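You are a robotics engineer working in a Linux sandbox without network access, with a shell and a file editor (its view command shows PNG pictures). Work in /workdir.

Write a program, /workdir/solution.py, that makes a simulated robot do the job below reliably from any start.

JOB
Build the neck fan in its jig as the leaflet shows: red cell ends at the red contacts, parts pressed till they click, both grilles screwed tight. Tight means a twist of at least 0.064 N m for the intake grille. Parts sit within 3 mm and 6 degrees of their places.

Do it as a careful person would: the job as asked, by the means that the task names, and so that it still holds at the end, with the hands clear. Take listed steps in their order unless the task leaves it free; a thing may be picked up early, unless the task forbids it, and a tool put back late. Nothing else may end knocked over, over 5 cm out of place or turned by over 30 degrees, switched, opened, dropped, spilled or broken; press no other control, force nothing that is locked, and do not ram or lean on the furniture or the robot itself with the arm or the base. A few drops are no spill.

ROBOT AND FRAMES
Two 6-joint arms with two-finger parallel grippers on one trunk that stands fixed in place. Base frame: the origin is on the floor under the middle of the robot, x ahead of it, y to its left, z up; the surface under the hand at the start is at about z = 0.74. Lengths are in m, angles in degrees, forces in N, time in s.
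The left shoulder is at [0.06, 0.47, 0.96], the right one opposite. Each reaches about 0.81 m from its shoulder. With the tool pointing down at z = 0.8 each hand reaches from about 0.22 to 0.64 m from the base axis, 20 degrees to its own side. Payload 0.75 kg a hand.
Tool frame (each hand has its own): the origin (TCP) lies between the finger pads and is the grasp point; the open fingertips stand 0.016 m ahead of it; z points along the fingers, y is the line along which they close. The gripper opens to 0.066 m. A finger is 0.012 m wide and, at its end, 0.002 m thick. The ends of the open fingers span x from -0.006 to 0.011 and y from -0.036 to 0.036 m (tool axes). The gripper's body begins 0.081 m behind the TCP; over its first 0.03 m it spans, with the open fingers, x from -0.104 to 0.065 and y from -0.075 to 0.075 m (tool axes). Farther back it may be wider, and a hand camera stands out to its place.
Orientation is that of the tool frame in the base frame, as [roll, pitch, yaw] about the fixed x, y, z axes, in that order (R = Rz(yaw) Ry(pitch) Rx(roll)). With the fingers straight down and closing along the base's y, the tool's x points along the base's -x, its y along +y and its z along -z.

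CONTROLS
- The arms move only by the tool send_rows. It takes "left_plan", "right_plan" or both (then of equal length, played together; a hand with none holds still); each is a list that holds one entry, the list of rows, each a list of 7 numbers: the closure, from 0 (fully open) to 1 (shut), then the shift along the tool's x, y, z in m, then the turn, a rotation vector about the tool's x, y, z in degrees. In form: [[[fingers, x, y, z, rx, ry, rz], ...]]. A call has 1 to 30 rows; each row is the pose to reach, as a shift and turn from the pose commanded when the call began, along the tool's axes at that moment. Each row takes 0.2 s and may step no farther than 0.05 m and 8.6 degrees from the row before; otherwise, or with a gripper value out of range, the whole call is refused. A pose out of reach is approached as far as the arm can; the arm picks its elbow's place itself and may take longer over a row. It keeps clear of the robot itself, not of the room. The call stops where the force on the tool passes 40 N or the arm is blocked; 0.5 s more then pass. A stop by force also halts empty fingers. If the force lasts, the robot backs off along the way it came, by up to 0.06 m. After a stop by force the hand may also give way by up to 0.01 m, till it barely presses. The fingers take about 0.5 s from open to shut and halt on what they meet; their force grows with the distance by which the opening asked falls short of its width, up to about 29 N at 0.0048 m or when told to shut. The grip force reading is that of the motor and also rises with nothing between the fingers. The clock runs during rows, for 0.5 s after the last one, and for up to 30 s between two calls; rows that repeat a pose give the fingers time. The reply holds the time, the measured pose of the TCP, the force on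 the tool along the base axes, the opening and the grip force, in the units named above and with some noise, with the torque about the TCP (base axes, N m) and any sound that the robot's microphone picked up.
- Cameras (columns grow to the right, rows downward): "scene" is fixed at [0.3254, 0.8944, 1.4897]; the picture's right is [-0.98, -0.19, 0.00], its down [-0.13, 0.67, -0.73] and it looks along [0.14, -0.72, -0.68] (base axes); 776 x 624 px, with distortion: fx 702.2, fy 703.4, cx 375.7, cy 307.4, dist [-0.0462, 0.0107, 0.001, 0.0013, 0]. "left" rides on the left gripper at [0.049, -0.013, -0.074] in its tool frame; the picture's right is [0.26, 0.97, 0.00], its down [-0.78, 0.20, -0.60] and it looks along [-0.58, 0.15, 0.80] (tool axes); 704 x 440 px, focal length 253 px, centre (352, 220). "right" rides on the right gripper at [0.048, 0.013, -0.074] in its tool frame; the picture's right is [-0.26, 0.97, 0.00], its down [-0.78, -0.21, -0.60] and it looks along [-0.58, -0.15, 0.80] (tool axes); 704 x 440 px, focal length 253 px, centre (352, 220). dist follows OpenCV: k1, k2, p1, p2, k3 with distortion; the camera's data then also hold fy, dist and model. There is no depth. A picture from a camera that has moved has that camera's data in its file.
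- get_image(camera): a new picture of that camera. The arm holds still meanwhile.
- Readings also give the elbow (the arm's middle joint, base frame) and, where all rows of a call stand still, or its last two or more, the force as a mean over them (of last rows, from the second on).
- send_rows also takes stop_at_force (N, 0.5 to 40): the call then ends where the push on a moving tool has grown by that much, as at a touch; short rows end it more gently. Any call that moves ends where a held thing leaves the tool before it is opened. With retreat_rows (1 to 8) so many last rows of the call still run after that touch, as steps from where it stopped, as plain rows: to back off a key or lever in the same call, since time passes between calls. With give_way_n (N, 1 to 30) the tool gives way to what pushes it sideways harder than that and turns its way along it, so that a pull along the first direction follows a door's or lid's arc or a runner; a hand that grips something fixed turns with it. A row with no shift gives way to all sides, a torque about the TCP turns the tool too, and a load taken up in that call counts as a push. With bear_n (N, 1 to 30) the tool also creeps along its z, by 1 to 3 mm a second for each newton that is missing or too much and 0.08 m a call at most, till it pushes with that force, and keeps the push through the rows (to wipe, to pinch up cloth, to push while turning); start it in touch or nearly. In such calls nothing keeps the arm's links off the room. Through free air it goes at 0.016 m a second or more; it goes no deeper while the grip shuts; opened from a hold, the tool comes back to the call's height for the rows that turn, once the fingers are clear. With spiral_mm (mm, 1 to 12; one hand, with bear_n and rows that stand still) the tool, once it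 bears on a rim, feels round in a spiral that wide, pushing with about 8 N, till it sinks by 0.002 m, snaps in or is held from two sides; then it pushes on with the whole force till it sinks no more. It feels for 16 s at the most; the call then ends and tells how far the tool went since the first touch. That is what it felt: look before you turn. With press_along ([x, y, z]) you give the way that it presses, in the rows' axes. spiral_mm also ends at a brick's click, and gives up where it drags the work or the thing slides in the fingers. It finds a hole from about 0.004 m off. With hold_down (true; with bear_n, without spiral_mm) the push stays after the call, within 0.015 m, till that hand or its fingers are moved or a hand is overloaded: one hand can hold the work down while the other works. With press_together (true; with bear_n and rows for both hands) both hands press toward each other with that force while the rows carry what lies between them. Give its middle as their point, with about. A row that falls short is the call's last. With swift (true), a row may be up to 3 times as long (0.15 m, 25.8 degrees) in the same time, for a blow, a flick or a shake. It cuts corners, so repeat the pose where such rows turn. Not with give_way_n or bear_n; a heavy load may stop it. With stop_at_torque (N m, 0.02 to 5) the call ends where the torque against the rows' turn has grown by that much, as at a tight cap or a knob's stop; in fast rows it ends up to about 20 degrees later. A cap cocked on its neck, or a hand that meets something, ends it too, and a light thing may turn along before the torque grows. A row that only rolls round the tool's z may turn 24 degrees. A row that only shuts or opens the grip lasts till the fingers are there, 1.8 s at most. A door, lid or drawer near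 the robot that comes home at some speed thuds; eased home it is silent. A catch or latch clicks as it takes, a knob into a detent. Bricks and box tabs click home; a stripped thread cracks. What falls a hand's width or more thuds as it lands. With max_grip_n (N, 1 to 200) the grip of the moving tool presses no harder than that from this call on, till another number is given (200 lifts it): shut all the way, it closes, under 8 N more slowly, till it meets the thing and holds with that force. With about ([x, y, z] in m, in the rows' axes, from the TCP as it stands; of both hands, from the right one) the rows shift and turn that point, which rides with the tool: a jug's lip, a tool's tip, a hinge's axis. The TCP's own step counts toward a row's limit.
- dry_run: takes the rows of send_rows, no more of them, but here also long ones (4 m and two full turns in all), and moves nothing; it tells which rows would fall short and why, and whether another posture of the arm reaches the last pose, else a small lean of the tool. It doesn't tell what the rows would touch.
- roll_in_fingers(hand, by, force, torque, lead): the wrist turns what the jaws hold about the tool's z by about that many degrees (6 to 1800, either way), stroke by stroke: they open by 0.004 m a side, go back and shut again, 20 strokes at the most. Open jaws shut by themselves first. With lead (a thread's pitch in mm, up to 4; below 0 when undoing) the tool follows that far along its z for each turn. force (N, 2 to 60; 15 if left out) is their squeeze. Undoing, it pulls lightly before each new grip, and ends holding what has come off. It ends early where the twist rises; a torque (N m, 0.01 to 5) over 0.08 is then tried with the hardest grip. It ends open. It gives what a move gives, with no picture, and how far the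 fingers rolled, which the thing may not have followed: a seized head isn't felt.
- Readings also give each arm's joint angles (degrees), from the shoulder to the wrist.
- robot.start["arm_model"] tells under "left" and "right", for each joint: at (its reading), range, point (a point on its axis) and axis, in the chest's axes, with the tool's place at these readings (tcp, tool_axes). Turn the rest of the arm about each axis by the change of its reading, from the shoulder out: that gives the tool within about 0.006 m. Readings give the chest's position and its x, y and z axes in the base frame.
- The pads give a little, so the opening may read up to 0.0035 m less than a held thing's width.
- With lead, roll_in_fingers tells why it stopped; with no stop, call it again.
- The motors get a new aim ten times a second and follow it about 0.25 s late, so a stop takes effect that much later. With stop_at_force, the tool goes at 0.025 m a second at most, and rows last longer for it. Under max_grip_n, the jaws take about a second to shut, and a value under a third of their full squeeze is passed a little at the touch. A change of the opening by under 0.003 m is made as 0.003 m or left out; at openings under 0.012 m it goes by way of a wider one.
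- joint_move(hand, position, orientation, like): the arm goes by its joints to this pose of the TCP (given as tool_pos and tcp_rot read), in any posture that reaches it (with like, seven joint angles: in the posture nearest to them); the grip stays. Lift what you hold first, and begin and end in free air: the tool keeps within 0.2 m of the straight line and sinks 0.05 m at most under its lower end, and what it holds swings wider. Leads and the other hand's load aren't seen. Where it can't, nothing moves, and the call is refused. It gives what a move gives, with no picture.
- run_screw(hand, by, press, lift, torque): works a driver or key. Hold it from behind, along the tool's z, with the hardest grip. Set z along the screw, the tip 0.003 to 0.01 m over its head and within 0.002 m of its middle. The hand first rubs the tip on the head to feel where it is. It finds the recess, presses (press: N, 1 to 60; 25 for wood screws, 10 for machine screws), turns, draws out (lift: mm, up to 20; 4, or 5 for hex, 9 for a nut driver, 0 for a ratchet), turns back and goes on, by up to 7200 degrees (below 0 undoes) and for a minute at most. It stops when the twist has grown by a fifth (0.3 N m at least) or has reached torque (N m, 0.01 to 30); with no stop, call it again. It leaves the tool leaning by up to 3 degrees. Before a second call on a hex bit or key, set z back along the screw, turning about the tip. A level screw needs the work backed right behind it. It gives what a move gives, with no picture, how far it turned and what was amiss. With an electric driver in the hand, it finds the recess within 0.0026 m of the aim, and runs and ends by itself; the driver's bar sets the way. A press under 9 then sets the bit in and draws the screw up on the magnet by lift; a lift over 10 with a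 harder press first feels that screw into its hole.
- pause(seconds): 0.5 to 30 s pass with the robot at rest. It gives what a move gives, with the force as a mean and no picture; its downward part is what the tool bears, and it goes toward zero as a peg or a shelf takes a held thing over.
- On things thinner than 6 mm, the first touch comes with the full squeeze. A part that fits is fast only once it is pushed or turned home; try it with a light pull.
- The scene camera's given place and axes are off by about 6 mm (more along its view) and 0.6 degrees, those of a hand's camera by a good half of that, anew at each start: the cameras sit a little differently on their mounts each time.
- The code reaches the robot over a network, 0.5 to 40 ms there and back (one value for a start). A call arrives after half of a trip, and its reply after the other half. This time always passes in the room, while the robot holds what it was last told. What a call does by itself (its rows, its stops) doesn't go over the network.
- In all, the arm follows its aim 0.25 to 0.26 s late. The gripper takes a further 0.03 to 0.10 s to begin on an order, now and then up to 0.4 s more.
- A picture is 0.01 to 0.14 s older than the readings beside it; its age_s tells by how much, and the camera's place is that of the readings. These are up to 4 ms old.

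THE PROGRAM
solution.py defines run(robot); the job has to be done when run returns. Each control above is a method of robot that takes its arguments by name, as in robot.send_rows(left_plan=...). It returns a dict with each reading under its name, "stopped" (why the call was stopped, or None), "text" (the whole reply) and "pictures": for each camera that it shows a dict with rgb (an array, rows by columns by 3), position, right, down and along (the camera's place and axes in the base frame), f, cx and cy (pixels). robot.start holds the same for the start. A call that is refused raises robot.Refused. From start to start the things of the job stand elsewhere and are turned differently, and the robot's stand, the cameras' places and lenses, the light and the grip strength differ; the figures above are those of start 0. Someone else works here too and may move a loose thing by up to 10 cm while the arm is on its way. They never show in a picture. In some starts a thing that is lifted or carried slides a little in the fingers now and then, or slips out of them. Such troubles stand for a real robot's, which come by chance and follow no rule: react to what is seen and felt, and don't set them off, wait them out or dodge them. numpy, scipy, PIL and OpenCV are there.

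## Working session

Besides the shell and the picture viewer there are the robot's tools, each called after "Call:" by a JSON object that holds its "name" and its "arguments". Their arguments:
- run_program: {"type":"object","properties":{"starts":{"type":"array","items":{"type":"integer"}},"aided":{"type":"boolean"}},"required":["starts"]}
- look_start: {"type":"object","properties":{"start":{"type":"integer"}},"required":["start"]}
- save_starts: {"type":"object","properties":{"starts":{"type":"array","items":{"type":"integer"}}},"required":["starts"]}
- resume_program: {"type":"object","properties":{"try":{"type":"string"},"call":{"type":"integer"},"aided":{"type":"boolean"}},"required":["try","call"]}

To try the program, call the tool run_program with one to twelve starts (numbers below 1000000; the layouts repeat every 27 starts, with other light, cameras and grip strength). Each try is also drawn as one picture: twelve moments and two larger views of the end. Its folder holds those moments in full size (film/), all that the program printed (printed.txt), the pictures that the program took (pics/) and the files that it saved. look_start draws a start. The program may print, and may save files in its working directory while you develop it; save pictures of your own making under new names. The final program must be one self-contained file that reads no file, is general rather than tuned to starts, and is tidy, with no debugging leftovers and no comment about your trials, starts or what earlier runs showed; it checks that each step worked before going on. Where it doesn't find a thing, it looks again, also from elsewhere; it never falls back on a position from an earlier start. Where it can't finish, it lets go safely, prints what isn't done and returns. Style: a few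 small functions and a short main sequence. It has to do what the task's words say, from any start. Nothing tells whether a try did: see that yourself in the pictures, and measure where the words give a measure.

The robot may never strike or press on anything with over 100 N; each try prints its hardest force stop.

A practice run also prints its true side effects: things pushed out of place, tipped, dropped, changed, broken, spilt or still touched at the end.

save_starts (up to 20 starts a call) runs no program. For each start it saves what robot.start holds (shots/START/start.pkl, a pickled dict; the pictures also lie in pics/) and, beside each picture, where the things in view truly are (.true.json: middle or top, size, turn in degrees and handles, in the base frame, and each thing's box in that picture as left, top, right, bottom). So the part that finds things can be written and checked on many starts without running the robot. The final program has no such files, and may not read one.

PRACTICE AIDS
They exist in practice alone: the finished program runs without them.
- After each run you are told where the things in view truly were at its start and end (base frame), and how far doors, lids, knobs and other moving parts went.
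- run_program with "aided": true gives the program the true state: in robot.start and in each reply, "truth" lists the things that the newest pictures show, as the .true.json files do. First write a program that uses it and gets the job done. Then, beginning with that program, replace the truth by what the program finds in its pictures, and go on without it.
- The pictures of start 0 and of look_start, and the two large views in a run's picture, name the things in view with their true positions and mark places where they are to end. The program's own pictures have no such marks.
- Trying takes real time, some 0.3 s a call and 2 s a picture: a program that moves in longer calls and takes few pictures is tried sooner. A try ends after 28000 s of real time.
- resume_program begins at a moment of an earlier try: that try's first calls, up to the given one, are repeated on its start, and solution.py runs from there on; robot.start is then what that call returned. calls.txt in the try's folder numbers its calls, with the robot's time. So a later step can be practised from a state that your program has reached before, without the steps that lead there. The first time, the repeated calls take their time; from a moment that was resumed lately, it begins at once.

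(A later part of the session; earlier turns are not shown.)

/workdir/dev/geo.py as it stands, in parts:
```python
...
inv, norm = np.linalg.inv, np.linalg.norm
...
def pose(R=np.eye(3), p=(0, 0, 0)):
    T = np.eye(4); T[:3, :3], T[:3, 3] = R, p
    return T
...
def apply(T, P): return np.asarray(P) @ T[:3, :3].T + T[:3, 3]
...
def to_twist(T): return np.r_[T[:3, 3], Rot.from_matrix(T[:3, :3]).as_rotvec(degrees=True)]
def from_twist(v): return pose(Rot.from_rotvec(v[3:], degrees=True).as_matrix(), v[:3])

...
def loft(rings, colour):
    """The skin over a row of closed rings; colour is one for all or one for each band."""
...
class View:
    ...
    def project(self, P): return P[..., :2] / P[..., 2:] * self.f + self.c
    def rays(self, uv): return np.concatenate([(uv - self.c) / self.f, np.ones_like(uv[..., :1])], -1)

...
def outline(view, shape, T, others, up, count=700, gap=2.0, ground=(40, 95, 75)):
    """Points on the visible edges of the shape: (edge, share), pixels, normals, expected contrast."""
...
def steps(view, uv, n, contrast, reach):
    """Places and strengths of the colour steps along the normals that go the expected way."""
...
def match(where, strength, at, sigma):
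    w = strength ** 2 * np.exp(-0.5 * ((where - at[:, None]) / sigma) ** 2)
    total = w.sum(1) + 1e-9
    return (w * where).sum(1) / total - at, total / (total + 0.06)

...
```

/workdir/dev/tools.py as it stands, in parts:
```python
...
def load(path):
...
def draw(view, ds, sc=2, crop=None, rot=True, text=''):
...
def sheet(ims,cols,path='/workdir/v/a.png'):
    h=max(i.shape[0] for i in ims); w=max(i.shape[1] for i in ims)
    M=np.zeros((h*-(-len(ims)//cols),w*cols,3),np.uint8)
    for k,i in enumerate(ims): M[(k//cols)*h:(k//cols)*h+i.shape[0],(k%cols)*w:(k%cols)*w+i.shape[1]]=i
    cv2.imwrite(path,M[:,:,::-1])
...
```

View /workdir/v/a.png

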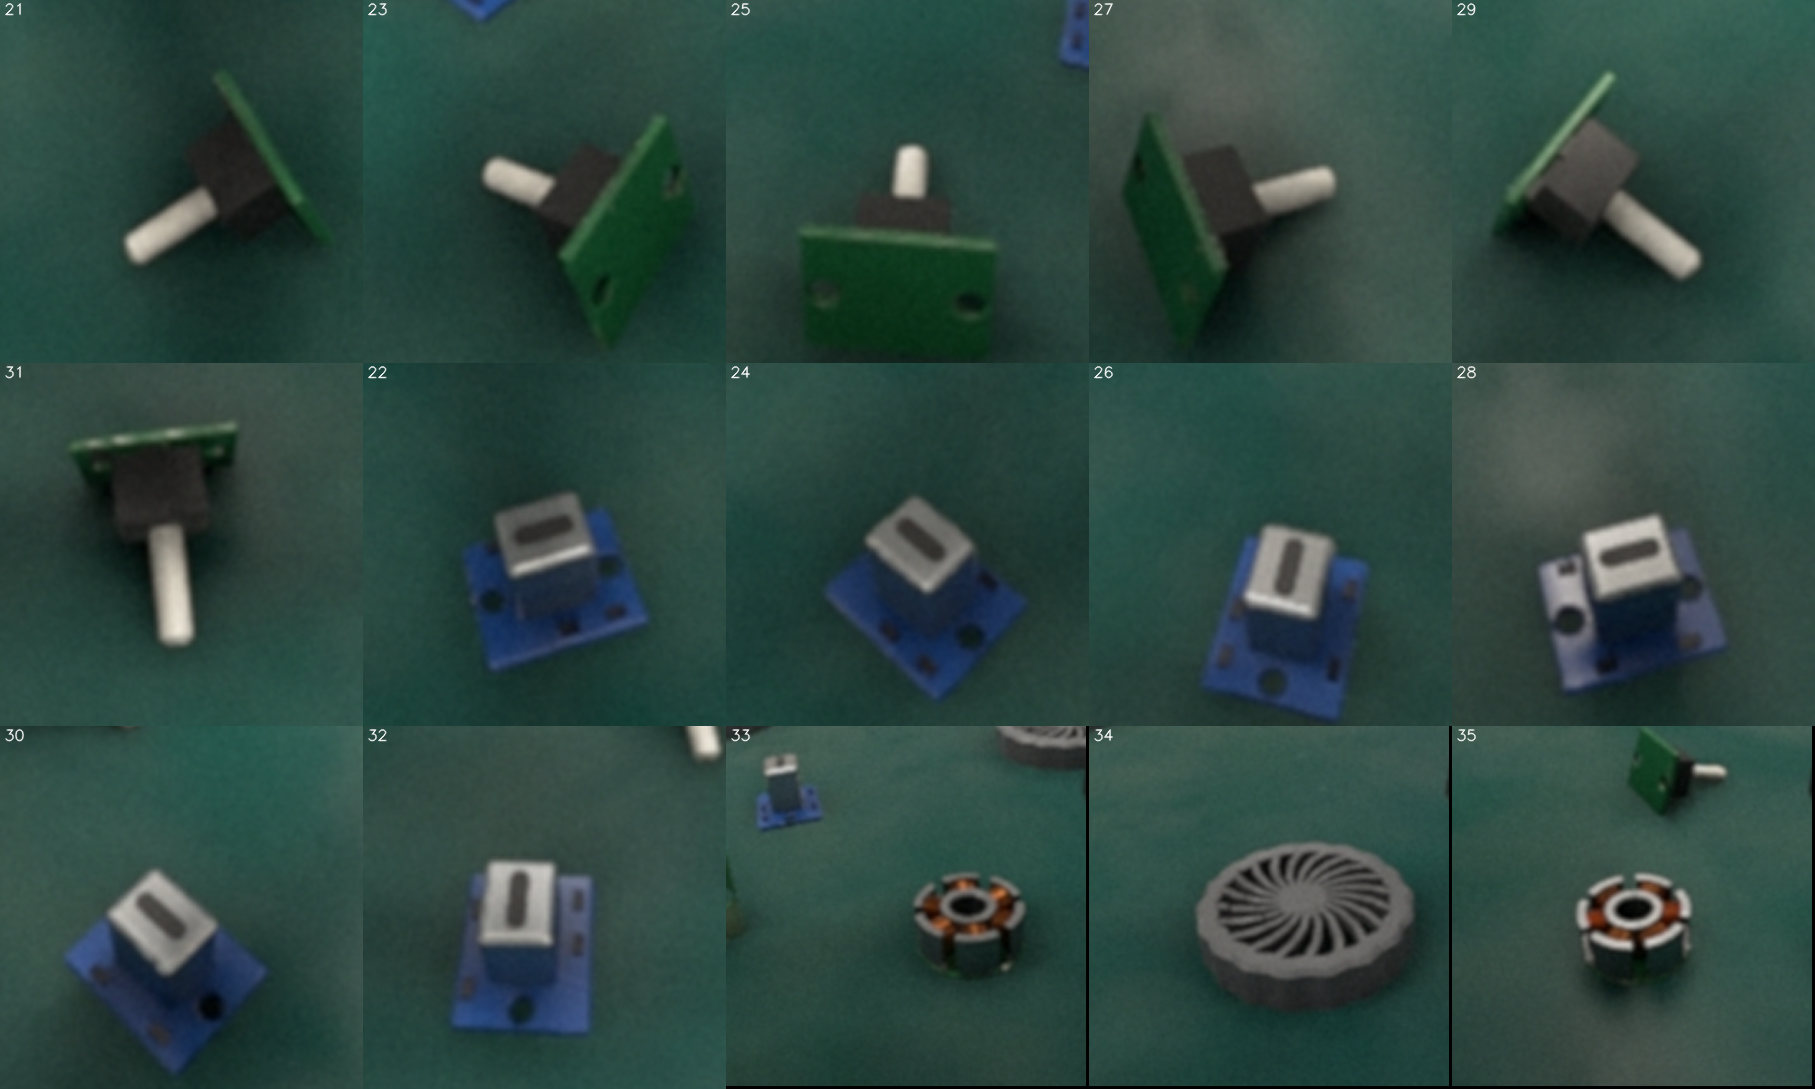

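View /workdir/v/b.png

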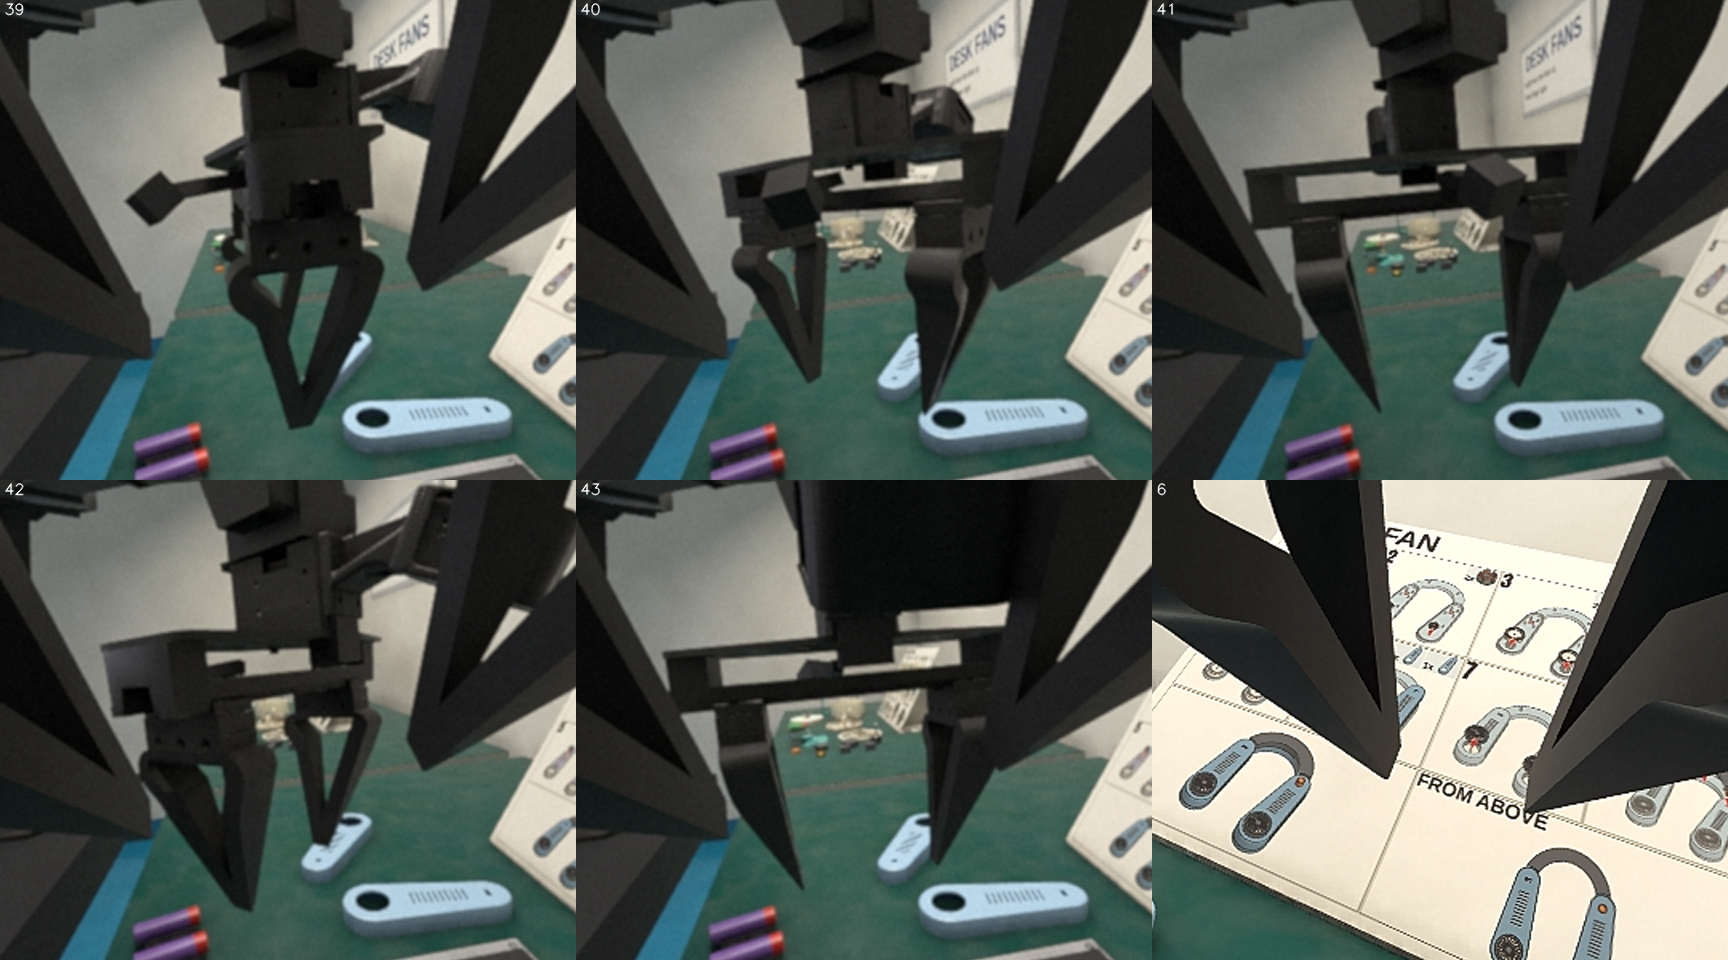

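```bash
cd /workdir/dev; cat >> tools.py <<'E'
def adjust(items, P, sig, iters=3, reach=4, count=500, verbose=True, P0=None, gap=1.0):
    """items: list of (view, fn(P)->(shape,T), others, up, ground, keys). sig: dict of prior sigma for the free params"""
    P=dict(P); keys=list(sig); P0=dict(P) if P0 is None else P0; s=np.array([sig[k] for k in keys])
    for it in range(iters):
        data=[]
        for view,fn,others,up,ground,use in items:
            S,T=fn(P)
            edge,share,uv,n,con=outline(view,S,T,others,up,count,gap=gap,ground=ground)
            def pts(P):
                S,T=fn(P); E=S.edges[edge]; return view.project(apply(T,E[:,0]+(E[:,1]-E[:,0])*share[:,None]))
            J=np.zeros((len(edge),len(keys))); u0=pts(P)
            for j,k in enumerate(keys):
                if use(k): J[:,j]=((pts({**P,k:P[k]+0.01})-u0)*n).sum(1)/0.01
            data.append((J,uv,n,*steps(view,uv,n,con,reach),np.minimum(norm(con,axis=1)/120,1)))
        dp=np.zeros(len(keys)); off=np.array([P[k]-P0[k] for k in keys])
        for sigma in np.geomspace(reach/2,max(reach/8,0.6),8):
            H=np.diag(1/s**2); g=-(dp+off)/s**2; ds=[]
            for J,uv,n,where,st,trust in data:
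                at=J@dp; miss,w=match(where,st,at,sigma); W=J.T*w*trust/sigma**2
                H=H+W@J; g=g+W@miss; ds.append(dict(uv=uv+at[:,None]*n,w=w,miss=miss))
            dp+=np.linalg.solve(H,g)
        for k,d in zip(keys,dp): P[k]+=d
    m=np.concatenate([d['miss'] for d in ds]); w=np.concatenate([d['w'] for d in ds]); sd=np.sqrt(np.diag(inv(H)))
    if verbose: print('inl %.2f rms %.3f'%(w.mean(),np.sqrt((w*m*m).sum()/w.sum())),' '.join('%s=%.2f(%.2f)'%(k,P[k],x) for k,x in zip(keys,sd) if '_' not in k))
    return P,ds
def tw(P,name): return from_twist(np.array([P[name+'_%d'%i] for i in range(6)]))
def addtw(P,sig,name,s):
    for i in range(6): P.setdefault(name+'_%d'%i,0.); sig[name+'_%d'%i]=s[i]
MOUNT={'left':pose(Rot.from_euler('xyz',[-36.63,0,75.17],degrees=True).as_matrix(),(48.5,-13,-74)),'right':pose(Rot.from_euler('xyz',[-36.63,0,104.83],degrees=True).as_matrix(),(48.5,13,-74))}
E
cat > f1.py <<'E'
from tools import *
import json
DARK=(45,43,42)
def fingers(P,w):
    out=0
    for s in (1,-1):
        rings=[]
        for z,a,b,t,t2 in ((-25,P['a1'],P['b1'],P['t1'],P['t1']),(P['zt'],P['a0'],P['b0'],P['t0'],P['t0'])):
            r=[(b,s*w/2,z),(b,s*(w/2+t),z),(a,s*(w/2+t2),z),(a,s*w/2,z)]
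            rings.append(r[::s])
        rings.append([np.mean(rings[-1],0)]*4)
        out+=loft(rings,DARK)
    return out
if __name__=='__main__':
    E=load('/workdir/runs/007_start17/log.pkl')
    P=dict(a0=-3,b0=3,t0=1,zt=16,a1=-20,b1=13,t1=12,dw=0); sig={k:4 for k in P}; sig['dw']=1
    items=[]; 
    for side in('left','right'): addtw(P,sig,side,[2,2,2,.3,.3,.3])
    for e in E:
        if e['tag']=='finger' and e['w']>0.003:
            items.append((e['view'],lambda P,e=e:(fingers(P,e['w']*1000+P['dw']),inv(MOUNT[e['side']])@tw(P,e['side'])),[],np.array([0,0,-1.]),(150,150,150),lambda k:True))
    P0=dict(P)
    for reach in (30,16,8,4): P,ds=adjust(items,P,sig,2,reach,P0=P0)
    print([to_twist(tw(P,s)) for s in ('left','right')])
    pickle.dump(P,open('finger1.pkl','wb'))
    sheet([draw(items[i][0],[ds[i]],1.6,(352,260,380,240)) for i in (0,2,4,6,8,10)],3)
E
python3 f1.py
```

```text
inl 0.76 rms 1.778 a0=-4.04(1.18) b0=5.83(1.17) t0=1.72(0.46) zt=-5.35(0.42) a1=-7.83(1.18) b1=10.18(1.17) t1=9.26(0.23) dw=0.39(0.14)
inl 0.75 rms 1.132 a0=-2.70(1.17) b0=6.88(1.16) t0=1.75(0.22) zt=-27.58(0.21) a1=-3.43(1.18) b1=4.88(1.16) t1=4.23(0.26) dw=-1.02(0.10)
inl 0.52 rms 0.923 a0=-7.88(1.16) b0=4.91(1.16) t0=-0.57(0.06) zt=-3.71(0.15) a1=9.13(1.16) b1=13.80(1.16) t1=-3.97(0.06) dw=-0.58(0.10)
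inl 0.41 rms 0.619 a0=-7.90(1.16) b0=4.46(1.16) t0=0.19(0.03) zt=-0.00(0.10) a1=8.80(1.16) b1=13.54(1.16) t1=-4.17(0.03) dw=0.50(0.06)
[array([ 1.67, -5.13, 14.35,  1.26, -1.28,  0.99]), array([ 4.64,  0.89, 14.72,  0.55,  0.02, -0.29])]
```

View /workdir/v/a.png

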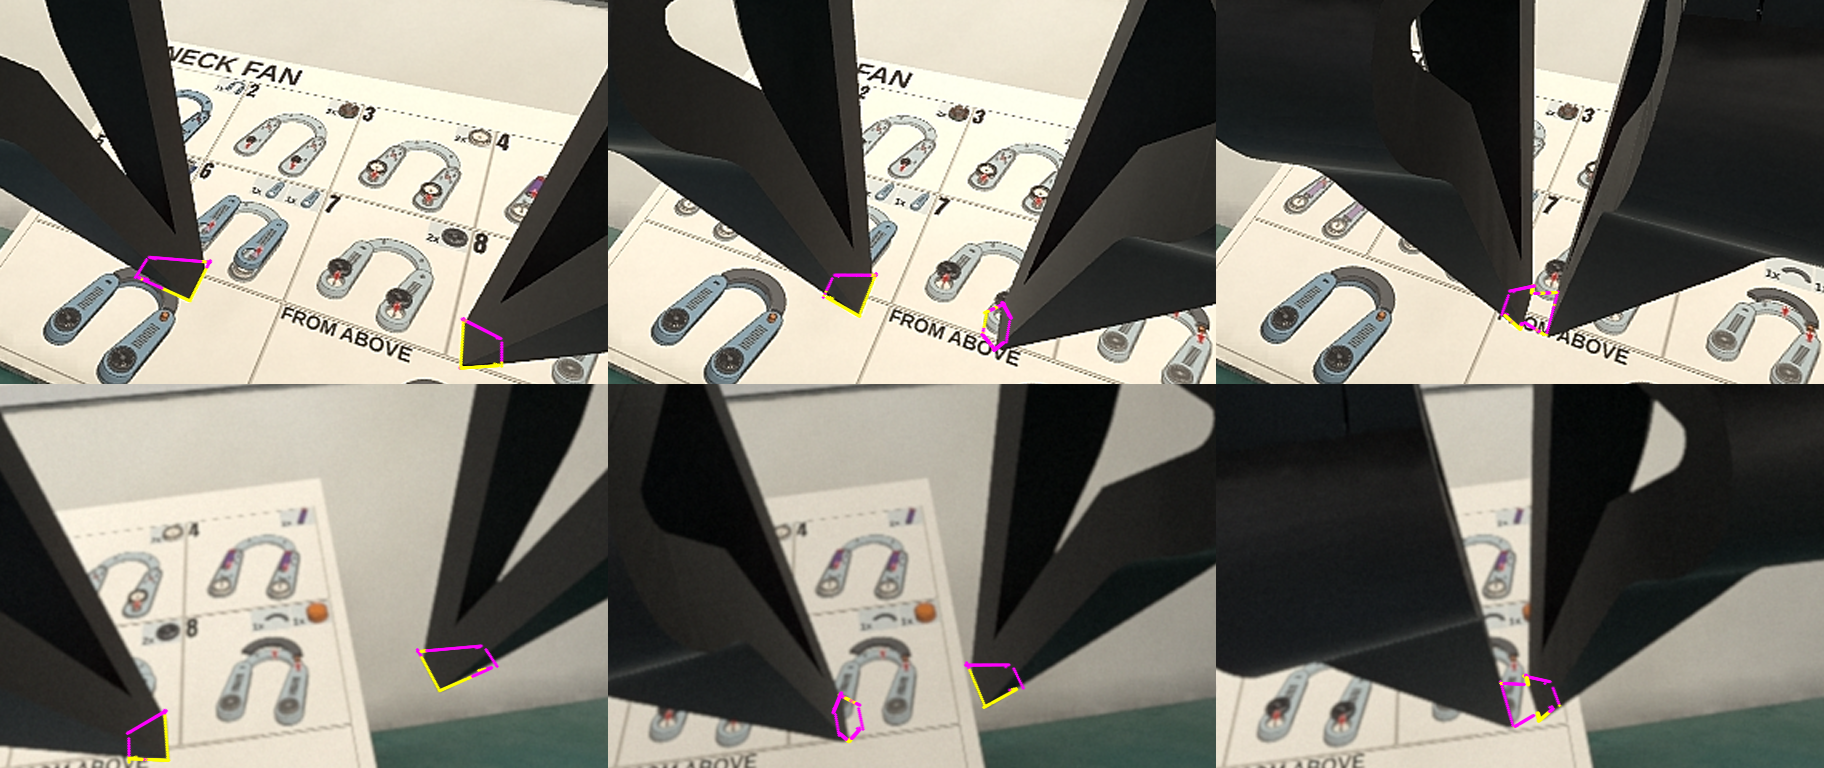

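```bash
cd /workdir/dev; python3 - <<'E'
from tools import *
E=load('/workdir/runs/007_start17/log.pkl')
def o(x,y): return np.array([352+190-x/1.6-0.5,380-y/1.6-0.5])
def tri(e,a,b,w):
    M=MOUNT[e['side']]; ra,rb=[M[:3,:3]@e['view'].rays(u) for u in (a,b)]
    t=np.linalg.lstsq(np.c_[ra,-rb],[0,w,0],rcond=None)[0]
    print(M[:3,3]+ra*t[0],M[:3,3]+rb*t[1])
e=E[4]
tri(e,o(189,299),o(462,368),66); tri(e,o(205,265),o(465,322),66); tri(e,o(175,232),o(502,302),66)
e=E[14]
tri(e,o(167,760-384),o(440,690-384),66); tri(e,o(165,712-384),o(425,653-384),66); tri(e,o(130,695-384),o(457,623-384),66)
ims=[draw(E[i]['view'],[],1.3) for i in (4,9)]+[draw(E[4]['view'],[],8,(420,205,70,70)),draw(E[4]['view'],[],8,(252,168,70,70))]
ims=[(255*(i/255.)**0.6).astype(np.uint8) for i in ims]
sheet(ims,2)
E
```

```text
[ 6.23 27.65 12.8 ] [  6.9  -38.34  13.12]
[-4.01 27.64 12.2 ] [ -4.29 -38.36  12.03]
[ 2.45 27.24 -8.73] [  2.46 -38.76  -8.73]
[ 9.8  34.01 13.44] [  9.21 -31.98  13.17]
[-1.36 33.43 12.03] [ -1.29 -32.57  12.07]
[ 5.34 34.58 -8.4 ] [  5.27 -31.42  -8.44]
```

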